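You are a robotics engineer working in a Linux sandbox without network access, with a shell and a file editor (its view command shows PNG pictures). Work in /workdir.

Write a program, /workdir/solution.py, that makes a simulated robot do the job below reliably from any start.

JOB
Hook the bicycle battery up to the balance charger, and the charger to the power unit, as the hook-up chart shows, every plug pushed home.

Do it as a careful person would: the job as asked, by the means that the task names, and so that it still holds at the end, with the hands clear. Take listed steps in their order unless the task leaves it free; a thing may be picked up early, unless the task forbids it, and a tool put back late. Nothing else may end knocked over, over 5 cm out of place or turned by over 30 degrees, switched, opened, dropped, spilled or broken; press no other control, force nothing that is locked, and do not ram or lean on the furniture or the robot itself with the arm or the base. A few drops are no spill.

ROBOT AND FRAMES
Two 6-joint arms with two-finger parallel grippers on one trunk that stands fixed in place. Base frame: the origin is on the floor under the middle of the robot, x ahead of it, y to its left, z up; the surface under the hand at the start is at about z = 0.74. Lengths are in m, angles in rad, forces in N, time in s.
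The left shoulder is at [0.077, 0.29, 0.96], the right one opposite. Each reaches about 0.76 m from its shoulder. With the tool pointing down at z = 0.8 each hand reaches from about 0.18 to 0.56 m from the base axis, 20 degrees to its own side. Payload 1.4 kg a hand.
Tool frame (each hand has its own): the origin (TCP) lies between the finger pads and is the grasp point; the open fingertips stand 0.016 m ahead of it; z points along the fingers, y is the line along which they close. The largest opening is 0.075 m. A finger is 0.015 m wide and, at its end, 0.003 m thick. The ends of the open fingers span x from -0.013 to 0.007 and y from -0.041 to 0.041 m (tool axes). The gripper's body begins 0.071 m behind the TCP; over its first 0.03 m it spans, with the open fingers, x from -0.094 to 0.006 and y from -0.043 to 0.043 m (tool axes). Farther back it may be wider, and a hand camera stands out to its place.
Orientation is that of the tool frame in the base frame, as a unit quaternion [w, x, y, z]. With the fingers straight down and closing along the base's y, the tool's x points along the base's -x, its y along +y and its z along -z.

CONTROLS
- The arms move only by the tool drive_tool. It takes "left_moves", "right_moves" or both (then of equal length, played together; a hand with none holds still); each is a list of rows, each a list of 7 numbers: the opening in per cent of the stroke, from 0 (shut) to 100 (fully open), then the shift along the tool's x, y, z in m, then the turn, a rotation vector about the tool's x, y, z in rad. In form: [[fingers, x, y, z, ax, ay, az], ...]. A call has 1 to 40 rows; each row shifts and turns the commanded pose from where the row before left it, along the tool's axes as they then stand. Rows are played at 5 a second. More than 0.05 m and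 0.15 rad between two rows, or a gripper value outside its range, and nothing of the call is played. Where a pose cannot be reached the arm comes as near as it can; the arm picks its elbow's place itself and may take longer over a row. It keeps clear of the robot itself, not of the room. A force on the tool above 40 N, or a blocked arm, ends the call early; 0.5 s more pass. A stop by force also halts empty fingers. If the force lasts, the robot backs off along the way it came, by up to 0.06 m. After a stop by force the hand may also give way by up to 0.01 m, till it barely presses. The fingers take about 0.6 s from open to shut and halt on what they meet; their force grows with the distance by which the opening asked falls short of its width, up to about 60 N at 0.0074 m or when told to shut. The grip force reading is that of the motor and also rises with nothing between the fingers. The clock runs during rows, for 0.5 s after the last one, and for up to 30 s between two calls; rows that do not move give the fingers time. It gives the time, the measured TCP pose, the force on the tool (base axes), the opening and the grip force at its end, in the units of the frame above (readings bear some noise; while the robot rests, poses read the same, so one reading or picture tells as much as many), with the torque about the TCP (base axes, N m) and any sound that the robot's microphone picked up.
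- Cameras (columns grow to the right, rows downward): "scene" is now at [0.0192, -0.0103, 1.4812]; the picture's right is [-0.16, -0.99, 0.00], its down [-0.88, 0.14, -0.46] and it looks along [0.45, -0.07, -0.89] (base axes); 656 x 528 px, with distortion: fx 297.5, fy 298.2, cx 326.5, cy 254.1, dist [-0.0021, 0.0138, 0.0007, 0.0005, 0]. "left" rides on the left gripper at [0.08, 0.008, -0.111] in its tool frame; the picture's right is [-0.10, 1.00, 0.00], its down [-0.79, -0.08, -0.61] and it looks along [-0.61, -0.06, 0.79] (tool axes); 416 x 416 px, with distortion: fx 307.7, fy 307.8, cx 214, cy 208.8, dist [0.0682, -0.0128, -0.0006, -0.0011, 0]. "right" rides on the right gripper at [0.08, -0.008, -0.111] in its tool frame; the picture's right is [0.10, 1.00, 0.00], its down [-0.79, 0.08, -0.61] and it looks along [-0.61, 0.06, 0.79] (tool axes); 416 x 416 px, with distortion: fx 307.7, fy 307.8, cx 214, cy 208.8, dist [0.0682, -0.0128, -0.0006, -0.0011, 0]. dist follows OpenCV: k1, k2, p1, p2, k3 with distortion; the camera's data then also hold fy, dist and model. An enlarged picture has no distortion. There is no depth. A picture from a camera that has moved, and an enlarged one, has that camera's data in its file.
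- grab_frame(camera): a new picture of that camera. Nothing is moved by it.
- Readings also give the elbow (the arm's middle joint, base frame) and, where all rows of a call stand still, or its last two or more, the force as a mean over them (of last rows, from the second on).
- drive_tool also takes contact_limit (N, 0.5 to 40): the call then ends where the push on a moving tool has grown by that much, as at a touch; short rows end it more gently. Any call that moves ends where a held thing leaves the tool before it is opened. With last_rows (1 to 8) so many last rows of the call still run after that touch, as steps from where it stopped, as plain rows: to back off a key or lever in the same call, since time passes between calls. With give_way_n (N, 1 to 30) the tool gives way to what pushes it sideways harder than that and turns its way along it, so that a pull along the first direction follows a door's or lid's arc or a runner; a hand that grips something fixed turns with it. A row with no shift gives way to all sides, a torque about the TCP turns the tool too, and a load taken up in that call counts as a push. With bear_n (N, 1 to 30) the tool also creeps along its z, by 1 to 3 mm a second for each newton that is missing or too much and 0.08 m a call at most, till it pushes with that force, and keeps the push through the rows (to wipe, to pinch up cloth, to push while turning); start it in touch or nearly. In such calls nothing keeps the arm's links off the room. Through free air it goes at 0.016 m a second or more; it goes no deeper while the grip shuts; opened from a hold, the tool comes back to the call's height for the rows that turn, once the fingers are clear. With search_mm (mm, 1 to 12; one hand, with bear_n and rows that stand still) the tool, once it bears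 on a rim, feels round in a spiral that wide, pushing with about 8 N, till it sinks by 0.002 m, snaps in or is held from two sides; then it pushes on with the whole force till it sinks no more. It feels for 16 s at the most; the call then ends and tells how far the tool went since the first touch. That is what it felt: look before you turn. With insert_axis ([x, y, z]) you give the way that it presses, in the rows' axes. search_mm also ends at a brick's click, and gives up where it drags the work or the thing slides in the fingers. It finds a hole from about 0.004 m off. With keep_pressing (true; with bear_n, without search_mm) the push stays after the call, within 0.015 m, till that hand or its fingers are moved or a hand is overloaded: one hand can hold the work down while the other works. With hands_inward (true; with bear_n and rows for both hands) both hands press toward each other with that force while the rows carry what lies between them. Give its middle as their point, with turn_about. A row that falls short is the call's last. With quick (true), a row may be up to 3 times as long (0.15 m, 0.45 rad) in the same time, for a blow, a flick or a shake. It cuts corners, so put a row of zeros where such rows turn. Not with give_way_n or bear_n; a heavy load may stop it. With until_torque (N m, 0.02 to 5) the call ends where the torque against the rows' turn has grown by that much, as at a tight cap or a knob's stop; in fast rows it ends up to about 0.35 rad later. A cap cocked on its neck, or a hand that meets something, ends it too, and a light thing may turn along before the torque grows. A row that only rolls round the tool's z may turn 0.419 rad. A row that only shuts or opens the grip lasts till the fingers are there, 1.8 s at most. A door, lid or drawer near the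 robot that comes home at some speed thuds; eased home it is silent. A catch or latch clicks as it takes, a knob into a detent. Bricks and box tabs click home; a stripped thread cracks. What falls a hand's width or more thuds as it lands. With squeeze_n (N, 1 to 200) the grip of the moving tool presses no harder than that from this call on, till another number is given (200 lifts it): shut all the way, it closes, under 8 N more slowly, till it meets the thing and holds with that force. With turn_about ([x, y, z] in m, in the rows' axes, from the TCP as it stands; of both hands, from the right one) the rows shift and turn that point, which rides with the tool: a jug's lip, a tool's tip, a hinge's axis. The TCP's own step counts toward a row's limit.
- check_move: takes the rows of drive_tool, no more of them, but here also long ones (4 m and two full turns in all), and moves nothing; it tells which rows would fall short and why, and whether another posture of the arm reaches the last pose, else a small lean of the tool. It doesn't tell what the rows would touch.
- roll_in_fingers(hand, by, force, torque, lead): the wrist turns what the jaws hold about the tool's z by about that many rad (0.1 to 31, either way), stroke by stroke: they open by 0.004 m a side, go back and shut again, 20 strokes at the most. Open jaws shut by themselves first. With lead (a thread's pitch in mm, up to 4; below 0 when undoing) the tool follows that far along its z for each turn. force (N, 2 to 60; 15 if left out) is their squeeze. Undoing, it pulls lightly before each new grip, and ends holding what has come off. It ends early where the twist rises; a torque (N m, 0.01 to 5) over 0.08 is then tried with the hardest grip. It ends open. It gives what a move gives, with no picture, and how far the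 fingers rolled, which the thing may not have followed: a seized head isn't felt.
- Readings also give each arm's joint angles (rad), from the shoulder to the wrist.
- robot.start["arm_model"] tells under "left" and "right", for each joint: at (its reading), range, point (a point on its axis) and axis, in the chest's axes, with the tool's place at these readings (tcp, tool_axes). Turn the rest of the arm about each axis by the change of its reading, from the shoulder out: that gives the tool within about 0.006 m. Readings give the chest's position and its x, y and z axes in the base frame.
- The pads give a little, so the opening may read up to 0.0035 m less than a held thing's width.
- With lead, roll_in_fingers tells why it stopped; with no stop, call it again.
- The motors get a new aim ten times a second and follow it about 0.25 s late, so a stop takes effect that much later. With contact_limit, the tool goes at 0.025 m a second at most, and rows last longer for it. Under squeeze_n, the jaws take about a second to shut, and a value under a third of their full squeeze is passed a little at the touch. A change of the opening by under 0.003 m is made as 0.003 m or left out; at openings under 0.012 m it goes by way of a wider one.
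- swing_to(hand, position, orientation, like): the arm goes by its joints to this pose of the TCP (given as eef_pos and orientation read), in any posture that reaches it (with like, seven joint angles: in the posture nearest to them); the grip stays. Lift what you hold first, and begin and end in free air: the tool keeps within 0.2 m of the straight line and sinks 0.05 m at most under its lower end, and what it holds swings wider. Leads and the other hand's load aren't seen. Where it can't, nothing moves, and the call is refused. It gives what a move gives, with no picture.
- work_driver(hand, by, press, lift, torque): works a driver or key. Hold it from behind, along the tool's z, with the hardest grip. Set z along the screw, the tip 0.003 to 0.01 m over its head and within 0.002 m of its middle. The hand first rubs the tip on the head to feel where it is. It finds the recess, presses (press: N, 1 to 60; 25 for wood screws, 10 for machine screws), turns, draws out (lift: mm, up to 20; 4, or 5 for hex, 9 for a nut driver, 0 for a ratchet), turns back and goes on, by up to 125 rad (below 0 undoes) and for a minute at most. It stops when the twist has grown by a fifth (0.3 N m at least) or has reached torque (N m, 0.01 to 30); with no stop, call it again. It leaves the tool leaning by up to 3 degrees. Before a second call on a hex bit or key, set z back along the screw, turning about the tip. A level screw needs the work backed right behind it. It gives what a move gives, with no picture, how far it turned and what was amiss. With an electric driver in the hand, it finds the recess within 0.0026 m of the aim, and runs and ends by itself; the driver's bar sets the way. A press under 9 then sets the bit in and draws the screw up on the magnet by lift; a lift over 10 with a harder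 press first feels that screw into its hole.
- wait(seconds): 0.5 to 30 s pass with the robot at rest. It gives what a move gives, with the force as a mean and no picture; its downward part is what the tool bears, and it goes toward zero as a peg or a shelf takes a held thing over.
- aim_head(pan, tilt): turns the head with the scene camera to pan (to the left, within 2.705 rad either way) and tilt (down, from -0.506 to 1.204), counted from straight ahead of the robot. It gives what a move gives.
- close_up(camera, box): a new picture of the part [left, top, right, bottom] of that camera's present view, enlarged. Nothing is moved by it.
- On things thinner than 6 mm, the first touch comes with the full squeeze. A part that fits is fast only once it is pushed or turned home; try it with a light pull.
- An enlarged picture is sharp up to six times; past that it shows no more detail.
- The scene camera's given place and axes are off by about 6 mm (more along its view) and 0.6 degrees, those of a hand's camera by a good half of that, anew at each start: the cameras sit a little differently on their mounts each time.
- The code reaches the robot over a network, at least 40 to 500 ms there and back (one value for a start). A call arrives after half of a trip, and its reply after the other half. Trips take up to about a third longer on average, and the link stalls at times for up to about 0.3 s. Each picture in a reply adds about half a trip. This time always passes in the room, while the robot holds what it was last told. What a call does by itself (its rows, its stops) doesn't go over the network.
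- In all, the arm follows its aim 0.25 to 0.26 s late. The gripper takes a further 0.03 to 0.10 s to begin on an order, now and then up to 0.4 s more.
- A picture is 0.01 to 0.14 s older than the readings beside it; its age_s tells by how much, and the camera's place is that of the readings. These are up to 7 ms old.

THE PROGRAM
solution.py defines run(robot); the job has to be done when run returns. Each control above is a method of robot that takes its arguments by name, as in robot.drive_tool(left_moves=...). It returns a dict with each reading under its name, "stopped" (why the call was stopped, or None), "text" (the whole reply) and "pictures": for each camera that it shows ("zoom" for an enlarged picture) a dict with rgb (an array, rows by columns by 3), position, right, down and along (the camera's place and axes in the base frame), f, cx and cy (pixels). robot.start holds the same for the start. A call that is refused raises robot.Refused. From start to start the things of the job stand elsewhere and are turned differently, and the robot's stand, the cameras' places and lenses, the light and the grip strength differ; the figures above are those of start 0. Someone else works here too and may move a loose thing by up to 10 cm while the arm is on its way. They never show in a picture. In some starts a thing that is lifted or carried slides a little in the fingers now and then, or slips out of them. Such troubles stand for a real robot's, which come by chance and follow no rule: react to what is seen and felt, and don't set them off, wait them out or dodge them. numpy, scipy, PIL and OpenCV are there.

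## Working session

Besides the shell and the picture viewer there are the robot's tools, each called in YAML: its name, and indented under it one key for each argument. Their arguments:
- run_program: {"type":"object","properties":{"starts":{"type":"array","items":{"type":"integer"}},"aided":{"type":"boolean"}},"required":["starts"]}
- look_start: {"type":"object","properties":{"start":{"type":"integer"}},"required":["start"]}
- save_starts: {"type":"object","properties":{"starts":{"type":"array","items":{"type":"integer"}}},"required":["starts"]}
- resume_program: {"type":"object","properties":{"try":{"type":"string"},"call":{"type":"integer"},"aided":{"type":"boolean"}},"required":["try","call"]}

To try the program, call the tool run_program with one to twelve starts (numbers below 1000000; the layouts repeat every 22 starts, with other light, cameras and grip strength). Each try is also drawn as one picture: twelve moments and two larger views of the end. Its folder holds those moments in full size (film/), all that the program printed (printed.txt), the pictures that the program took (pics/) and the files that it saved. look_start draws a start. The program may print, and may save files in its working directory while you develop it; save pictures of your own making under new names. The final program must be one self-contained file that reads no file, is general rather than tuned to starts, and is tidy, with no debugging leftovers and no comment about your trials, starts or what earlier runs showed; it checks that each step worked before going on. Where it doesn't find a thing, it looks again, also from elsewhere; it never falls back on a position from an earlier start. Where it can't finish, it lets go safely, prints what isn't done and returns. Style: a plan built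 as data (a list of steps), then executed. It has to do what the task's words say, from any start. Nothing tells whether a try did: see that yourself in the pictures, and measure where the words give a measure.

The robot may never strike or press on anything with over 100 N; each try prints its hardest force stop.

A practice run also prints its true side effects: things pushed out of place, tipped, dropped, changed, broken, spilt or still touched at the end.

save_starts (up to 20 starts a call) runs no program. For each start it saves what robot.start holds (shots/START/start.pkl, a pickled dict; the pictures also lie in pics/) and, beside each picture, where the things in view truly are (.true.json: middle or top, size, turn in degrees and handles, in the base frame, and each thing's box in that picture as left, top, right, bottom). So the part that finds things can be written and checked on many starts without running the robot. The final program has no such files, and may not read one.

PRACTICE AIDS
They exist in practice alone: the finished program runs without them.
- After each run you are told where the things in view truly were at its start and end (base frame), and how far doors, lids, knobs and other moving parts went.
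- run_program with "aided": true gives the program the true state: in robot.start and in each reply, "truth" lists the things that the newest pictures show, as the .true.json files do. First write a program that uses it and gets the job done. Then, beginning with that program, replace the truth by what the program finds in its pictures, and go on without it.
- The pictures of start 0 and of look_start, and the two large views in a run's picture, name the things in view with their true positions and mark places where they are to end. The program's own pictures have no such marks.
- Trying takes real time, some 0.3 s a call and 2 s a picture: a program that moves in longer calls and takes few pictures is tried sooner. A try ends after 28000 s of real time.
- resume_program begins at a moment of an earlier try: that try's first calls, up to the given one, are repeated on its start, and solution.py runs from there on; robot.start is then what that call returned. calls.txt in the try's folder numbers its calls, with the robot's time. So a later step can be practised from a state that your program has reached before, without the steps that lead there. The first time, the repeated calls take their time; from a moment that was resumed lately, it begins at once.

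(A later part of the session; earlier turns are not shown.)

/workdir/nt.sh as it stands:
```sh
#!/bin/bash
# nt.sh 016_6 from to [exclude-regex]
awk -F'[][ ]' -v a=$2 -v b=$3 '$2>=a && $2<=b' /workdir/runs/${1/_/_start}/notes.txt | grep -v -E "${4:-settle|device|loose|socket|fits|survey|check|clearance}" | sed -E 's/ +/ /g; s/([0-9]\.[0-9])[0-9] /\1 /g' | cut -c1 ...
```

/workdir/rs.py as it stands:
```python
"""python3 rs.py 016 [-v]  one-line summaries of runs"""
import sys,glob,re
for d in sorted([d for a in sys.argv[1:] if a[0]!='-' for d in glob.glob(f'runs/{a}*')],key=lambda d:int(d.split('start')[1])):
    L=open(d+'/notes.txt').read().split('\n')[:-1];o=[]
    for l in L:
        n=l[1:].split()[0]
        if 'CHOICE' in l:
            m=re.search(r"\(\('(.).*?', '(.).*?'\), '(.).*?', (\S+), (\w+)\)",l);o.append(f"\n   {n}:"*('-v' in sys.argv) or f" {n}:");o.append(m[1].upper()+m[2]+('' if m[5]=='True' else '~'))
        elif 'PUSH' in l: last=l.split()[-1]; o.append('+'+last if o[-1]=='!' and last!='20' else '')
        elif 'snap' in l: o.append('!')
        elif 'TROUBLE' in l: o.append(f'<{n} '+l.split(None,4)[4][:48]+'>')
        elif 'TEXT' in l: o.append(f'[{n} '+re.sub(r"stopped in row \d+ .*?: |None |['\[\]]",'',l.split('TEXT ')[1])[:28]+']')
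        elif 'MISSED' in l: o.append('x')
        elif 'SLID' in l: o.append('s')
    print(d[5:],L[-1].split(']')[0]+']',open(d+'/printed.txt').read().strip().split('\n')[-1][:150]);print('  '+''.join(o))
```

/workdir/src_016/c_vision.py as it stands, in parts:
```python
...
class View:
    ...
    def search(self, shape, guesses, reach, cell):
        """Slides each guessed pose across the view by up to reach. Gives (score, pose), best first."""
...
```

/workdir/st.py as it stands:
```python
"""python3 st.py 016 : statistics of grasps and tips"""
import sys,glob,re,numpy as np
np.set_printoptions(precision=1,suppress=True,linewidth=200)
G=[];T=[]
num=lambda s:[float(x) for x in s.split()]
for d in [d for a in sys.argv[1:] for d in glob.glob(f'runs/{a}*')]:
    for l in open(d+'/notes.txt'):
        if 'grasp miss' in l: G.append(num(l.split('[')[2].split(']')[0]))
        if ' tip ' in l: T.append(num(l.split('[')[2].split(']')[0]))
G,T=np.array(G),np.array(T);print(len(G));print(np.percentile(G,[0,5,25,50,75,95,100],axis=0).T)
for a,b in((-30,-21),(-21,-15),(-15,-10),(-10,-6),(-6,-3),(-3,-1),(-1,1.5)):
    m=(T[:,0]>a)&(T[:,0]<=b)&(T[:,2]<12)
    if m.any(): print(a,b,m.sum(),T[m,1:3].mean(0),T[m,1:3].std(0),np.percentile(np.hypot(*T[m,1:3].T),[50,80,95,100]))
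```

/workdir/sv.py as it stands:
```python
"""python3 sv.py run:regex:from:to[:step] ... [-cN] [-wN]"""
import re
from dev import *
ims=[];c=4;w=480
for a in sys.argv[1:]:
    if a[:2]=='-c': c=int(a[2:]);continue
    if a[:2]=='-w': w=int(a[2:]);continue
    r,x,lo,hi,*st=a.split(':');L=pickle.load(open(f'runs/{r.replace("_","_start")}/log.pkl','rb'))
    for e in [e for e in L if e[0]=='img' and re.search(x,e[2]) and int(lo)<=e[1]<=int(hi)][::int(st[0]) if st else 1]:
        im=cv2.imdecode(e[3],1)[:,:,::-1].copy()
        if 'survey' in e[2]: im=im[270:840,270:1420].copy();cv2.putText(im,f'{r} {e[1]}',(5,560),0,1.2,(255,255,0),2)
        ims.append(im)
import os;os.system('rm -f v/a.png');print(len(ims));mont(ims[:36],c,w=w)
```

run_program:
  starts: [34,38]

```text
start 34: the program ran to its end; ended at 803 s after 610 calls; force stops 0; side effects: none; picture: runs/019_start34/film.png
truly, at the start (base frame, m): red lead middle [0.389, 0.271, 0.743]; red plug middle [0.469, 0.36, 0.746], turned -65.0 degrees; red plug middle [0.509, 0.274, 0.746], turned -65.0 degrees; black lead middle [0.356, 0.14, 0.743]; black plug middle [0.474, 0.159, 0.746], turned -103.0 degrees; black plug middle [0.452, 0.069, 0.746], turned -104.0 degrees; yellow lead middle [0.396, 0.033, 0.744]; yellow plug middle [0.509, 0.007, 0.746], turned -127.0 degrees; yellow plug middle [0.455, -0.07, 0.746], turned -126.0 degrees; white lead middle [0.28, -0.084, 0.741]; white plug middle [0.395, -0.101, 0.746], turned -122.0 degrees; white plug middle [0.346, -0.181, 0.746], turned -122.0 degrees; teal cell middle [0.365, 0.523, 0.755], turned -90.0 degrees; teal cell middle [0.365, 0.559, 0.755], turned -90.0 degrees; teal cell middle [0.365, 0.595, 0.755], turned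 -90.0 degrees; cell rest middle [0.365, 0.595, 0.745], turned -90.0 degrees
truly, at the end (base frame, m): red lead middle [0.447, 0.237, 0.75]; red plug middle [0.549, 0.333, 0.761], turned -90.0 degrees; red plug middle [0.549, 0.144, 0.761], turned -90.0 degrees; black lead middle [0.46, 0.154, 0.75]; black plug middle [0.55, 0.276, 0.761], turned -89.0 degrees; black plug middle [0.55, 0.09, 0.761], turned -90.0 degrees; yellow lead middle [0.469, -0.036, 0.754]; yellow plug middle [0.547, 0.036, 0.761], turned -90.0 degrees; yellow plug middle [0.546, -0.177, 0.761], turned -96.0 degrees; white lead middle [0.451, -0.126, 0.751]; white plug middle [0.546, -0.018, 0.761], turned -90.0 degrees; white plug middle [0.546, -0.234, 0.761], turned -91.0 degrees; teal cell middle [0.365, 0.523, 0.755], turned -90.0 degrees; teal cell middle [0.365, 0.559, 0.755], turned -90.0 degrees; teal cell middle [0.365, 0.595, 0.755], turned -90.0 degrees; cell rest middle [0.365, 0.595, 0.745], turned -90.0 degrees
shift_plug: the fingers do not get round the black plug
shift_plug: the black plug has slipped
shift_plug: the black plug does not go in
All eight plugs are home.

start 38: the program ran to its end; ended at 600 s after 410 calls; force stops 0; side effects: none; picture: runs/019_start38/film.png
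truly, at the start (base frame, m): red lead middle [0.332, 0.278, 0.743]; red plug middle [0.439, 0.332, 0.746], turned -87.0 degrees; red plug middle [0.445, 0.238, 0.746], turned -87.0 degrees; black lead middle [0.3, 0.091, 0.743]; black plug middle [0.405, 0.15, 0.746], turned -83.0 degrees; black plug middle [0.415, 0.057, 0.746], turned -83.0 degrees; yellow lead middle [0.304, -0.09, 0.744]; yellow plug middle [0.376, 0.003, 0.746], turned -61.0 degrees; yellow plug middle [0.422, -0.079, 0.746], turned -61.0 degrees; white lead middle [0.303, -0.171, 0.744]; white plug middle [0.419, -0.184, 0.746], turned -120.0 degrees; white plug middle [0.371, -0.266, 0.746], turned -120.0 degrees; grey bicycle battery middle [0.535, -0.224, 0.78], turned -93.0 degrees; blue balance charger middle [0.548, 0.023, 0.761], turned -92.0 degrees; green power unit middle [0.55, 0.266, 0.775], turned -90.0 degrees; teal cell middle [0.315, 0.473, 0.755], turned -90.0 degrees
truly, at the end (base frame, m): red lead middle [0.397, 0.201, 0.75]; red plug middle [0.5, 0.294, 0.761], turned -90.0 degrees; red plug middle [0.5, 0.103, 0.761], turned -91.0 degrees; black lead middle [0.397, 0.143, 0.751]; black plug middle [0.5, 0.238, 0.761], turned -90.0 degrees; black plug middle [0.499, 0.049, 0.761], turned -90.0 degrees; yellow lead middle [0.397, -0.102, 0.751]; yellow plug middle [0.497, -0.005, 0.761], turned -90.0 degrees; yellow plug middle [0.497, -0.197, 0.761], turned -90.0 degrees; white lead middle [0.398, -0.159, 0.749]; white plug middle [0.496, -0.059, 0.761], turned -90.0 degrees; white plug middle [0.496, -0.253, 0.761], turned -91.0 degrees; teal cell middle [0.315, 0.473, 0.755], turned -90.0 degrees; teal cell middle [0.315, 0.509, 0.755], turned -90.0 degrees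; teal cell middle [0.315, 0.545, 0.755], turned -90.0 degrees; cell rest middle [0.315, 0.545, 0.745], turned -90.0 degrees
All eight plugs are home.
```

```bash
cd /workdir; python3 rs.py 019; python3 st.py 019; python3 sv.py 019_34:held:0:999 019_38:held:0:999 -c8 -w240; cp v/a.png v/b.png;  python3 sv.py 019_34:survey:20:999 -c4 -w480
```

```text
019_start34 [610 802] All eight plugs are home.
   26:Cy! 69:Cw! 111:By! 154:Bw! 199:Cb~ 219:Cb<239 the fingers do not get round the black plug> 246:Cbx<281 the black plug has slipped> 292:Cbxxxx<401 the black plug does not go in> 412:Cb! 456:Pr!+25 501:Pb~ 523:Cr!+14 566:Pb!
019_start38 [410 599] All eight plugs are home.
   26:Bw! 73:Cy!+14 112:By~ 134:Cws! 175:Bys!+14 217:Cb! 260:Prs! 303:Cr~ 324:Pb!+25 368:Cr!
25
[[-9.2 -6.2 -0.8 -0.4  0.6  1.9  2.3]
 [-3.5 -2.7 -0.3  0.4  1.3  2.2  2.7]
 [-7.8 -5.6 -0.2  0.2  0.5  0.8  1.7]
 [-0.4 -0.3 -0.1  0.1  0.3  0.9  1. ]
 [-1.1 -0.5 -0.   0.2  0.4  0.9  1. ]
 [-3.2 -2.1 -0.3 -0.1 -0.   0.1  0.3]]
-21 -15 17 [-0.4 -1.1] [1.7 1.1] [1.9 2.8 3.5 5.2]
-15 -10 26 [-0.2 -0.2] [1.1 1.1] [1.1 1.8 2.5 4.1]
-10 -6 19 [ 0.2 -0. ] [0.9 0.7] [1.1 1.5 1.8 2.4]
-6 -3 23 [ 0.3 -0.1] [0.7 0.7] [1.  1.2 1.5 2.6]
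-3 -1 22 [ 0.1 -0.4] [0.7 1.1] [0.9 1.1 2.8 3.7]
-1 1.5 16 [0.2 0.4] [0.5 0.3] [0.6 0.9 1.  1.1]
22
14
```

View /workdir/v/b.png

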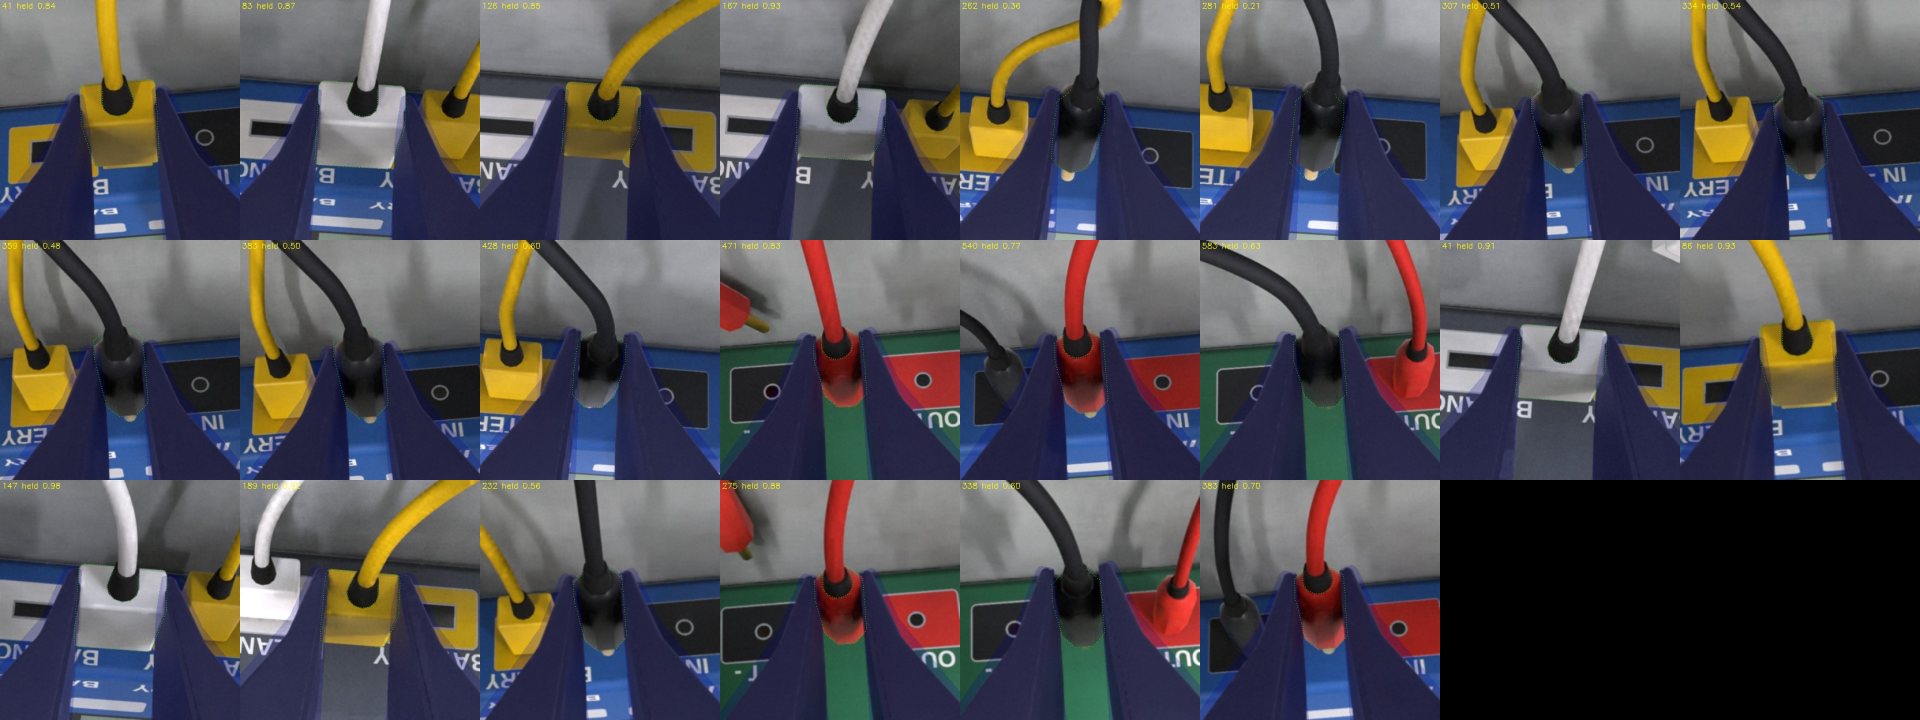

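View /workdir/v/a.png

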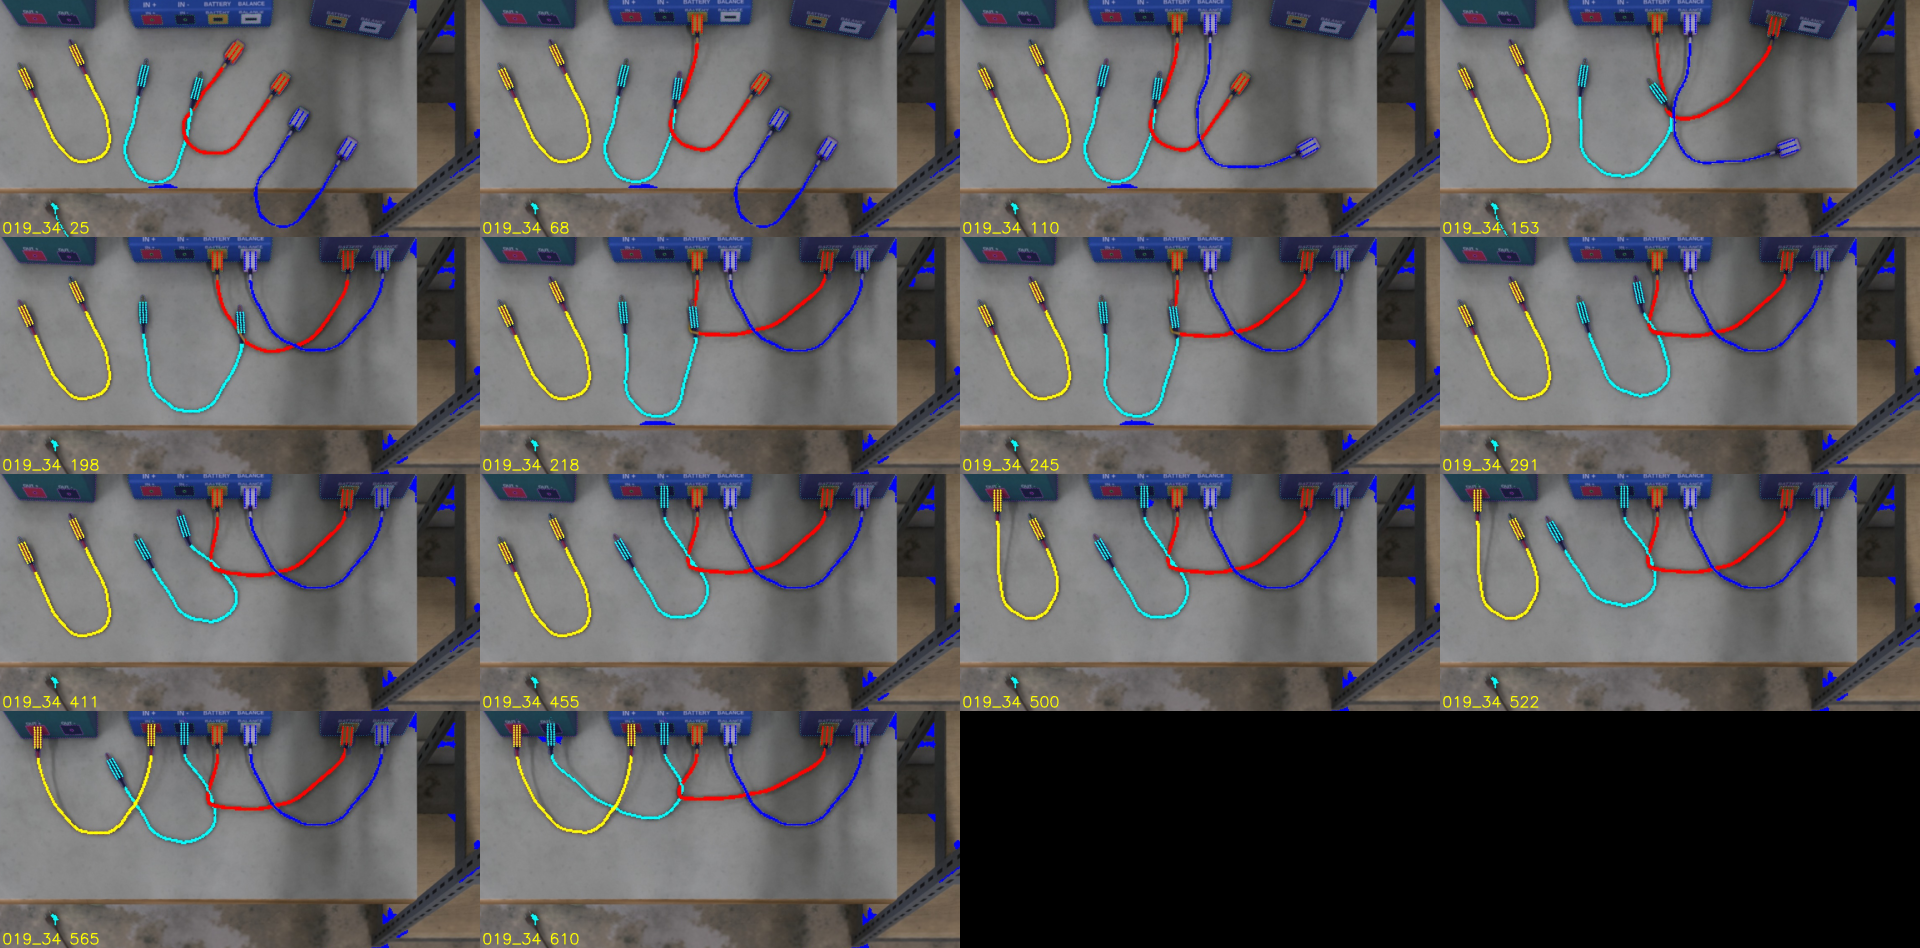

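```bash
cd /workdir; ./nt.sh 019_34 246 360 | grep -v "tip \[-1[0-9]\|tip \[-[5-9]"; python3 sv.py 019_34:held:260:340 019_34:held:420:430 019_38:held:230:240 019_34:device:328:329 019_34:plug:298:303 -c4 -w480
```

```text
[246 336] CHOICE (('charger', 'black'), 'right', 0, True) tilt 35.0 cost 0.6 space 9.2 [444.5 30.56] 8.0 -> [526.9 79.88]
[248 345] plug 0.6 [ 5.9 -0.7 4.6 -0.0 -0.1 0.02]
[252 349] plug 0.4 [-8.0 -1.2 5.4 -0.0 -0.1 -0.08]
[255 354] plug 0.4 [-1.1 0.6 -1.4 -0.0 0.0 0.2 ]
[255 354] grasp miss [-0.8 -3.0 -3.3 -0.3 0.3 -0.44]
[256 356] gap 11.30
[259 360] tip [-38.8 -30.1 5.9 -0.8 0.4 0.89]
[262 362] held 0.3 [ 1.2 -0.2 0.0 0. -2.5 -0.02] slid 0.3 [ 0.1 -0.8 -0.3 0. -8.5 -0.02] 11.30
[273 373] tip [-2.6 1.0 -0.2 0.1 -0.0 0.28]
[276 376] tip [ 5.1 0.3 -3.3 0.1 0.0 0.2 ]
[276 376] ENTERED
[276 376] MISSED
[281 382] held 0.2 [ 1.3 -0.6 0.0 0.0 -3.4 -0.02] slid 0.2 [ 0.1 -0.6 -0.1 0.0 -5.0 0. ] 11.30
[281 382] TROUBLE shift_plug the black plug has slipped
[291 395] efforts [('cb', 0.65)]
[292 395] CHOICE (('charger', 'black'), 'left', 0, True) tilt 30.0 cost 0.6 space 12.9 [485.5 55.87] 11.5 -> [527. 79.9]
[294 406] plug 0.7 [ 4.0 -1.3 1.6 0.1 0.2 0.31]
[298 410] plug 0.7 [3.0 1.0 0.6 0.3 0.4 0.11]
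[301 413] plug 0.7 [-2.9 -0.5 0.8 0.3 0.5 0.02]
[301 413] grasp miss [ 2.2 0.3 0.7 -0.3 -0.5 -0.09]
[302 415] gap 10.60
[305 419] tip [-30.1 -26.8 17.4 -0.1 -0.4 0.57]
[307 421] held 0.5 [-3.8 0.0 -0.1 0.0 -1.6 0. ] slid 0.4 [-0.5 -0.0 -1.4 0.0 -1.8 -0.03] 10.60
[316 429] tip [-1.4 0.5 0.1 -0.0 -0.3 0.11]
[318 430] tip [-1.3 0.5 0.1 -0.0 -0.3 0.11]
[321 433] tip [ 3.1 0.1 1.0 0.2 0.3 -0.22]
[321 433] ENTERED
[322 435] PUSH 8
[323 435] tip [ 8.2 0.1 0.7 0.4 0.9 -0.38]
[324 439] PUSH 14
[325 439] tip [ 8.2 0.1 0.7 0.5 1.4 -0.55]
[326 444] PUSH 20
[327 444] tip [ 8.3 0.1 0.5 0.7 1.7 -0.59]
[327 444] MISSED
[334 453] held 0.5 [-0.2 0.0 -0. 0.0 -0.5 0.03] slid 0.5 [-0.0 -0. -0.1 0.0 -0.6 0.03] 10.60
[343 460] tip [-4.6 0.6 -0.7 -0.0 0.2 -0.47]
[345 462] tip [-1.5 -0.8 -0.5 0.0 0.3 -0.44]
[348 465] tip [ 3.0 0.1 1.1 0.2 0.3 -0.1 ]
[348 465] ENTERED
[349 467] PUSH 8
[350 467] tip [ 7.7 0.1 0.8 0.6 1.7 -0.44]
[351 470] PUSH 14
[352 470] tip [ 7.7 0.1 0.7 0.7 1.9 -0.51]
[353 475] PUSH 20
[354 475] tip [ 7.7 0.1 0.5 0.7 1.7 -0.61]
[354 475] MISSED
[359 482] held 0.4 [-0.1 0. -0. 0.0 -0.8 0.03] slid 0.4 [-0.0 -0. -0.0 0.0 -0.8 0.03] 10.60
8
```

View /workdir/v/a.png

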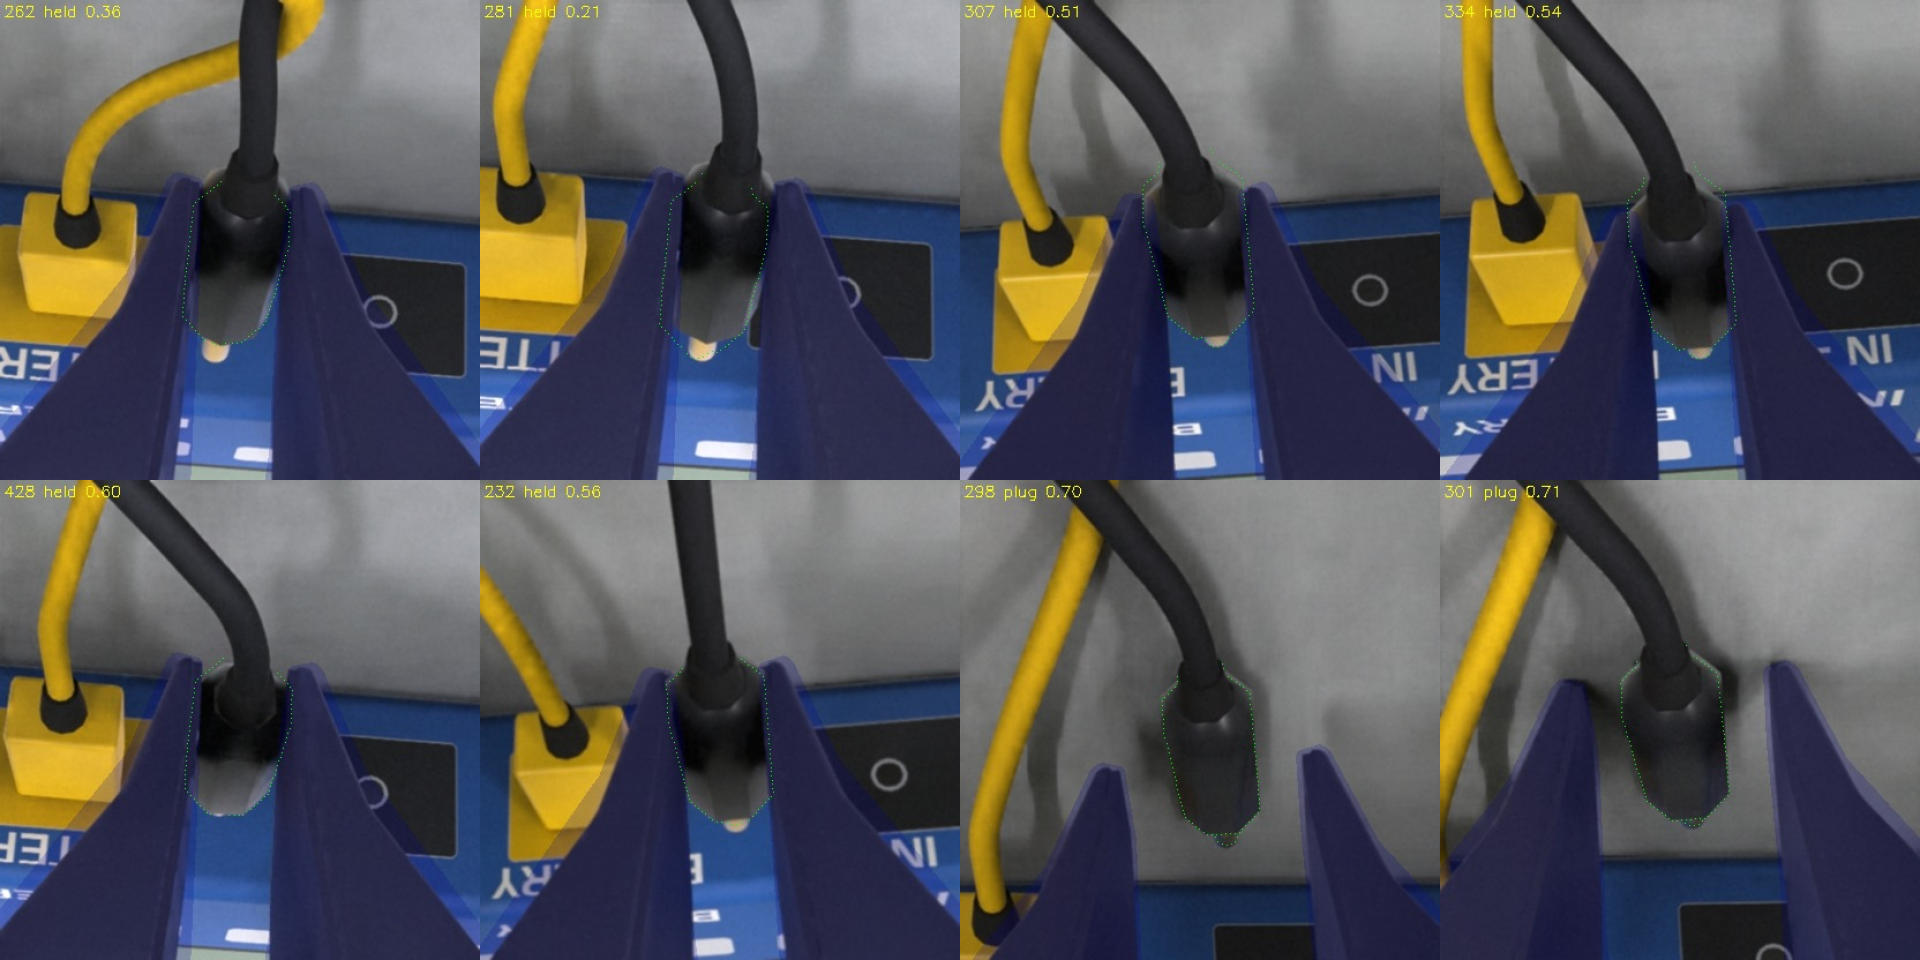

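```bash
cd /workdir; cat > hs.py <<'E'
"""held statistics: python3 hs.py 016 019"""
import sys,glob,re,numpy as np,collections
np.set_printoptions(precision=1,suppress=True,linewidth=200)
num=lambda l,i=2:np.array([float(x) for x in l.split('[')[i].split(']')[0].split()])
R=collections.defaultdict(list)
for d in [d for a in sys.argv[1:] if a[0]!='-' for d in glob.glob(f'runs/{a}*')]:
    for l in open(d+'/notes.txt'):
        if 'CHOICE' in l: c=re.search(r"', '(\w+)'\)",l)[1];h=np.zeros(6);tips=[];pushed=False
        elif 'grasp miss' in l: m=num(l)
        elif ' held ' in l: a,b=num(l),num(l,3);h+=a;sh=float(l.split()[3])
        elif 'SLID' in l: h+=b-a
        elif 'MISSED' in l: tips=[];pushed=False
        elif 'PUSH' in l: pushed=True
        elif ' tip ' in l and pushed: tips.append(num(l))
        elif 'snap' in l and tips:
            if '016' in d: h[0]+=m[0]
            L={'yellow':25,'white':24}.get(c,36)
            R[c].append((m[0],m[2],h[0],h[2],h[4],tips[-1][0],tips[-1][0]-h[0],tips[0][1],tips[0][2],tips[0][2]-h[2]+np.radians(h[4])*L,10*sh))
print('miss x z | held dx dz dp | depth, depth(prior) | y z z(prior) share')
for c in R:
    A=np.array(R[c]);print(c,len(A),np.median(A,0),'\n   sd',A.std(0),'\n  mad',1.48*np.median(abs(A-np.median(A,0)),0))
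    if '-v' in sys.argv: print(A)
E
python3 hs.py 016 019
```

```text
miss x z | held dx dz dp | depth, depth(prior) | y z z(prior) share
white 20 [-0.3 -0.2  0.2  0.  -0.7  2.2  2.   0.4  0.5  0.   8.8] 
   sd [1.2 0.3 0.9 0.6 0.8 1.1 0.8 0.5 0.4 0.6 0.9] 
  mad [1.4 0.3 1.2 0.  0.8 1.  0.5 0.3 0.3 0.6 0.8]
yellow 20 [-0.4  0.2 -0.1  0.  -0.6  3.1  3.3  0.3  0.3 -0.3  8.5] 
   sd [1.  0.5 0.7 0.6 0.7 1.  0.9 0.4 0.6 0.6 0.8] 
  mad [1.  0.2 0.7 0.  0.5 1.  0.7 0.2 0.7 0.5 0.8]
red 20 [-0.2  0.5 -0.6  0.  -0.6 10.9 11.4  0.1 -0.1 -0.4  6.2] 
   sd [1.2 0.3 1.1 0.2 0.8 2.  1.5 0.2 0.4 0.7 1.1] 
  mad [1.3 0.2 1.2 0.  0.5 0.9 0.7 0.2 0.4 0.5 1.3]
black 18 [ 0.7  0.8 -1.8  0.   0.2 11.  13.1  0.1 -0.5 -0.4  4.8] 
   sd [1.6 0.5 1.9 0.6 1.1 0.9 1.8 0.2 0.4 0.9 0.6] 
  mad [1.7 0.6 2.2 0.  0.9 0.9 1.7 0.2 0.3 0.6 0.3]
```

```bash
cd /workdir && ls && wc -l src/*.py && cat build.sh && cat src/a_geom.py src/b_shapes.py
```

```text
__pycache__
ba.py
ba2.py
build.sh
cam.py
dbg_head.py
dbg_tail.py
dev.py
dr.py
ds1.pkl
e1.py
e2.py
e3.py
e4.py
e5.py
ed.py
exp_head.py
fr.py
fr2.py
fr3.py
hs.py
kin.py
lay.py
lib.py
mont.py
nt.sh
pd.py
pics
pj.py
rs.py
runs
sh.py
shots
solution.py
src
src_016
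st.py
start0
sv.py
t1.out
t1.py
t2.py
t3.py
v
   65 src/a_geom.py
  118 src/b_shapes.py
  190 src/c_vision.py
  138 src/d_arm.py
  215 src/e_hand.py
  190 src/f_survey.py
  243 src/g_job.py
 1159 total
#!/bin/bash
# ./build.sh dev [extra.py]  |  ./build.sh final
cd /workdir
if [ "$1" = final ]; then cat src/*.py | grep -v '#dbg' > solution.py
else cat dbg_head.py src/*.py $2 dbg_tail.py > solution.py; fi
python3 -m py_compile solution.py && wc -l solution.py
"""Hooks the battery up to the balance charger, and the charger to the power unit."""
import collections
import itertools

import cv2
import numpy as np
from scipy.spatial.transform import Rotation

MM = 0.001
DEG = np.pi / 180
BENCH = 0.74


class Trouble(Exception):
    """A step did not work."""


# ---------------------------------------------------------------- poses

def pose(shift=(0, 0, 0), turn=(0, 0, 0)):
    """4 x 4 pose from a shift and a rotation vector."""
    T = np.eye(4)
    T[:3, :3] = cv2.Rodrigues(np.array(turn, float))[0]
    T[:3, 3] = shift
    return T


def inverse(T):
    return np.linalg.inv(T)


def apply(T, points):
    return np.asarray(points) @ T[:3, :3].T + T[:3, 3]


def turn_of(T):
    return Rotation.from_matrix(T[:3, :3]).as_rotvec()


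def offset(A, B):
    """Shift and turn that lead from pose A to pose B, in A's axes."""
    D = inverse(A) @ B
    return np.r_[D[:3, 3], turn_of(D)]


def yaw_of(T):
    return np.arctan2(T[1, 0], T[0, 0])


def spread(shift_mm, turn_deg):
    """Standard deviations of a pose's six freedoms."""
    return np.r_[np.broadcast_to(shift_mm, 3) * MM, np.broadcast_to(turn_deg, 3) * DEG]


def hand_pose(position, yaw, tilt):
    """Tool pose with the fingers down, tilted forward, and closing across the heading."""
    return pose(position, (0, 0, yaw)) @ pose(turn=(0, np.pi - tilt, 0))


def raised(T, height):
    return pose((0, 0, height)) @ T


def first(item):
    return item[0]


# ---------------------------------------------------------------- shapes
# A shape is a list of convex parts (tint, points). A later part hides the outline of an
# earlier one, and parts of one tint merge. A tint weighs red, green and blue so that the
# sum is higher inside the part than around it.

TINTS = {
    "red": (1.0, -0.5, -0.5),
    "yellow": (0.5, 0.5, -1.0),
    "brass": (0.1, 1.2, -1.3),
    "white": (0.5, 0.5, 0.5),
    "black": (-0.33, -0.33, -0.33),
    "green": (-1.5, 2.0, -0.5),
    "blue": (-1.2, 0.0, 1.2),
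    "grey": (-1.4, -0.4, 1.0),
    "dull": (0.8, -0.5, -0.5),      # black or brass before green or blue
}
FINGERTIP = np.array([6, 0, 16.5]) * MM     # the corner that comes nearest to the bench


def block(x, y, z, rounding=0.0):
    """Points of a box with rounded edges, from its three ranges in mm."""
    ways = np.array([w for w in itertools.product((-1, 0, 1), repeat=3) if any(w)], float)
    ways /= np.linalg.norm(ways, axis=1, keepdims=True)
    corners = np.array(list(itertools.product(*[(a + rounding, b - rounding) for a, b in (x, y, z)])))
    return np.unique((corners[:, None] + rounding * ways).reshape(-1, 3), axis=0) * MM


def lathe(sides, *rings):
    """Points of a prism along x, from rings (x, radius) in mm."""
    angles = (np.arange(sides) + 0.5) * 2 * np.pi / sides
    return np.array([(x, r * np.cos(a), r * np.sin(a)) for x, r in rings for a in angles]) * MM


class Plug:
    """A kind of plug. Its frame is where it is gripped, x along the pin, z up."""

    def __init__(self, colour, length, width, nose):
        self.colour, self.width, self.nose = colour, width * MM, nose[0] * MM
        self.round = len(nose) == 2
        rear, front, tip = -9, length - 9, length - 9 + nose[0]
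        self.tip = pose((tip * MM, 0, 0))
        if self.round:
            self.shape = [("brass", lathe(16, (front, nose[1] / 2), (tip - 2, nose[1] / 2), (tip, 1))),
                          (colour, lathe(8, (front, 6.4), (rear + 3.3, 6.4), (rear, 4.2)))]
        else:
            y, z = nose[1] / 2, nose[2] / 2
            self.shape = [(colour, block((front, tip), (-y, y), (-z, z))),
                          (colour, block((rear, front), (-width / 2, width / 2), (-5.85, 5.85), 1.25))]
        self.shape += [("black", lathe(12, (rear, 3.7), (rear - 7, 2.9))),
                       (None, lathe(8, (rear - 7, 2.8), (rear - 14, 3.2)))]
        dull = ("brass", "black") if colour == "black" else ("brass",)
        self.silhouette = [("dull" if tint in dull else tint, points) for tint, points in self.shape]
        self.core = np.array([(x, y * width, 0) for x in range(rear + 3, front - 2, 2) for y in (-0.3, 0, 0.3)]) * MM

    def at_depth(self, depth):
        """Its pose in a socket's frame with the tip this far in."""
        return pose((depth, 0, 0)) @ inverse(self.tip)


PLUGS = {
    "red": Plug("red", 30, 11.8, nose=(15, 3.9)),
    "black": Plug("black", 30, 11.8, nose=(15, 3.9)),
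    "yellow": Plug("yellow", 26, 17.9, nose=(8, 14, 6.6)),
    "white": Plug("white", 26, 21, nose=(7, 17, 3.9)),
}
HOLES = {"yellow": (15.0, 7.7), "white": (18.7, 5.3)}
SOCKET_HEIGHT = 20.0


class Device:
    """A box with sockets. Its frame is on the bench under the middle of its front, x inward."""

    def __init__(self, tint, width, height, rim, sockets):
        self.bounds = np.array([(0, -width / 2, 0), (100, width / 2, height)]) * MM
        self.sockets = {colour: pose((0, y * MM, SOCKET_HEIGHT * MM)) for colour, y in sockets.items()}
        self.shape = [(tint, block((0, 100), (-width / 2, width / 2), (-0.3, height - 0.3), 4.2))]
        for colour, socket in self.sockets.items():
            y, z = np.array([16.0, 10.95]) - {"white": 0.05, "black": rim + 0.45}.get(colour, rim)
            self.shape.append((colour, apply(socket, block((0, 0), (-y, y), (-z, z)))))
            if colour in HOLES:
                y, z = np.array(HOLES[colour]) / 2
                hole = block((0, 0), (-y, y), (-z, z))
            else:
                hole = lathe(20, (0, 2.0))
            self.shape.append(("hole", apply(socket, hole)))


TINTS["hole"] = TINTS["black"]
DEVICES = {
    "power unit": Device("green", 130, 70, 0.45, {"red": 28, "black": -28}),
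    "charger": Device("blue", 230, 42, 0.1, {"red": 81, "black": 27, "yellow": -27, "white": -81}),
    "battery": Device("grey", 140, 80, 0.5, {"yellow": 28, "white": -28}),
}


def hand_shape(gap):
    """The fingertips, the fingers and the gripper's body in the tool frame."""
    tip = [(6, 0, 16), (-5, 0, 16), (6, 2.5, 17.1), (6, 3.2, 15.7), (6, 6.9, -5), (6, 0, -5), (-23.8, 0.3, -5)]
    root = [(6, 6.9, -5), (6, 0, -5), (-23.8, 0, -5), (-50, -0.5, -38), (7, 25, -54), (7, 28, -71),
            (7, 0, -71), (-90, 0, -71)]
    parts = []
    for tint, points in (("black", tip), (None, root)):
        finger = np.array(points) * MM + (0, gap / 2, 0)
        parts += [(tint, finger), (tint, finger * (1, -1, 1))]
    return parts + [(None, block((-94, 7), (-55, 55), (-110, -62)))]


def grasp_pose(tilt, shift=0.0):
    """The tool's pose in a plug's frame, with the fingertips on the bench beside it."""
    return hand_pose((shift - 4 * MM, 0, -5.4 * MM), 0, tilt) @ pose(-FINGERTIP)


def hand_points(gap):
    """Points all over the fingers, the gripper's body and the camera."""
    parts = [points for _, points in hand_shape(gap)] + [block((60, 100), (-30, 30), (-140, -98))]
    return np.concatenate([np.linspace(a, b, 15) for points in parts for a, b in itertools.combinations(points, 2)])
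```

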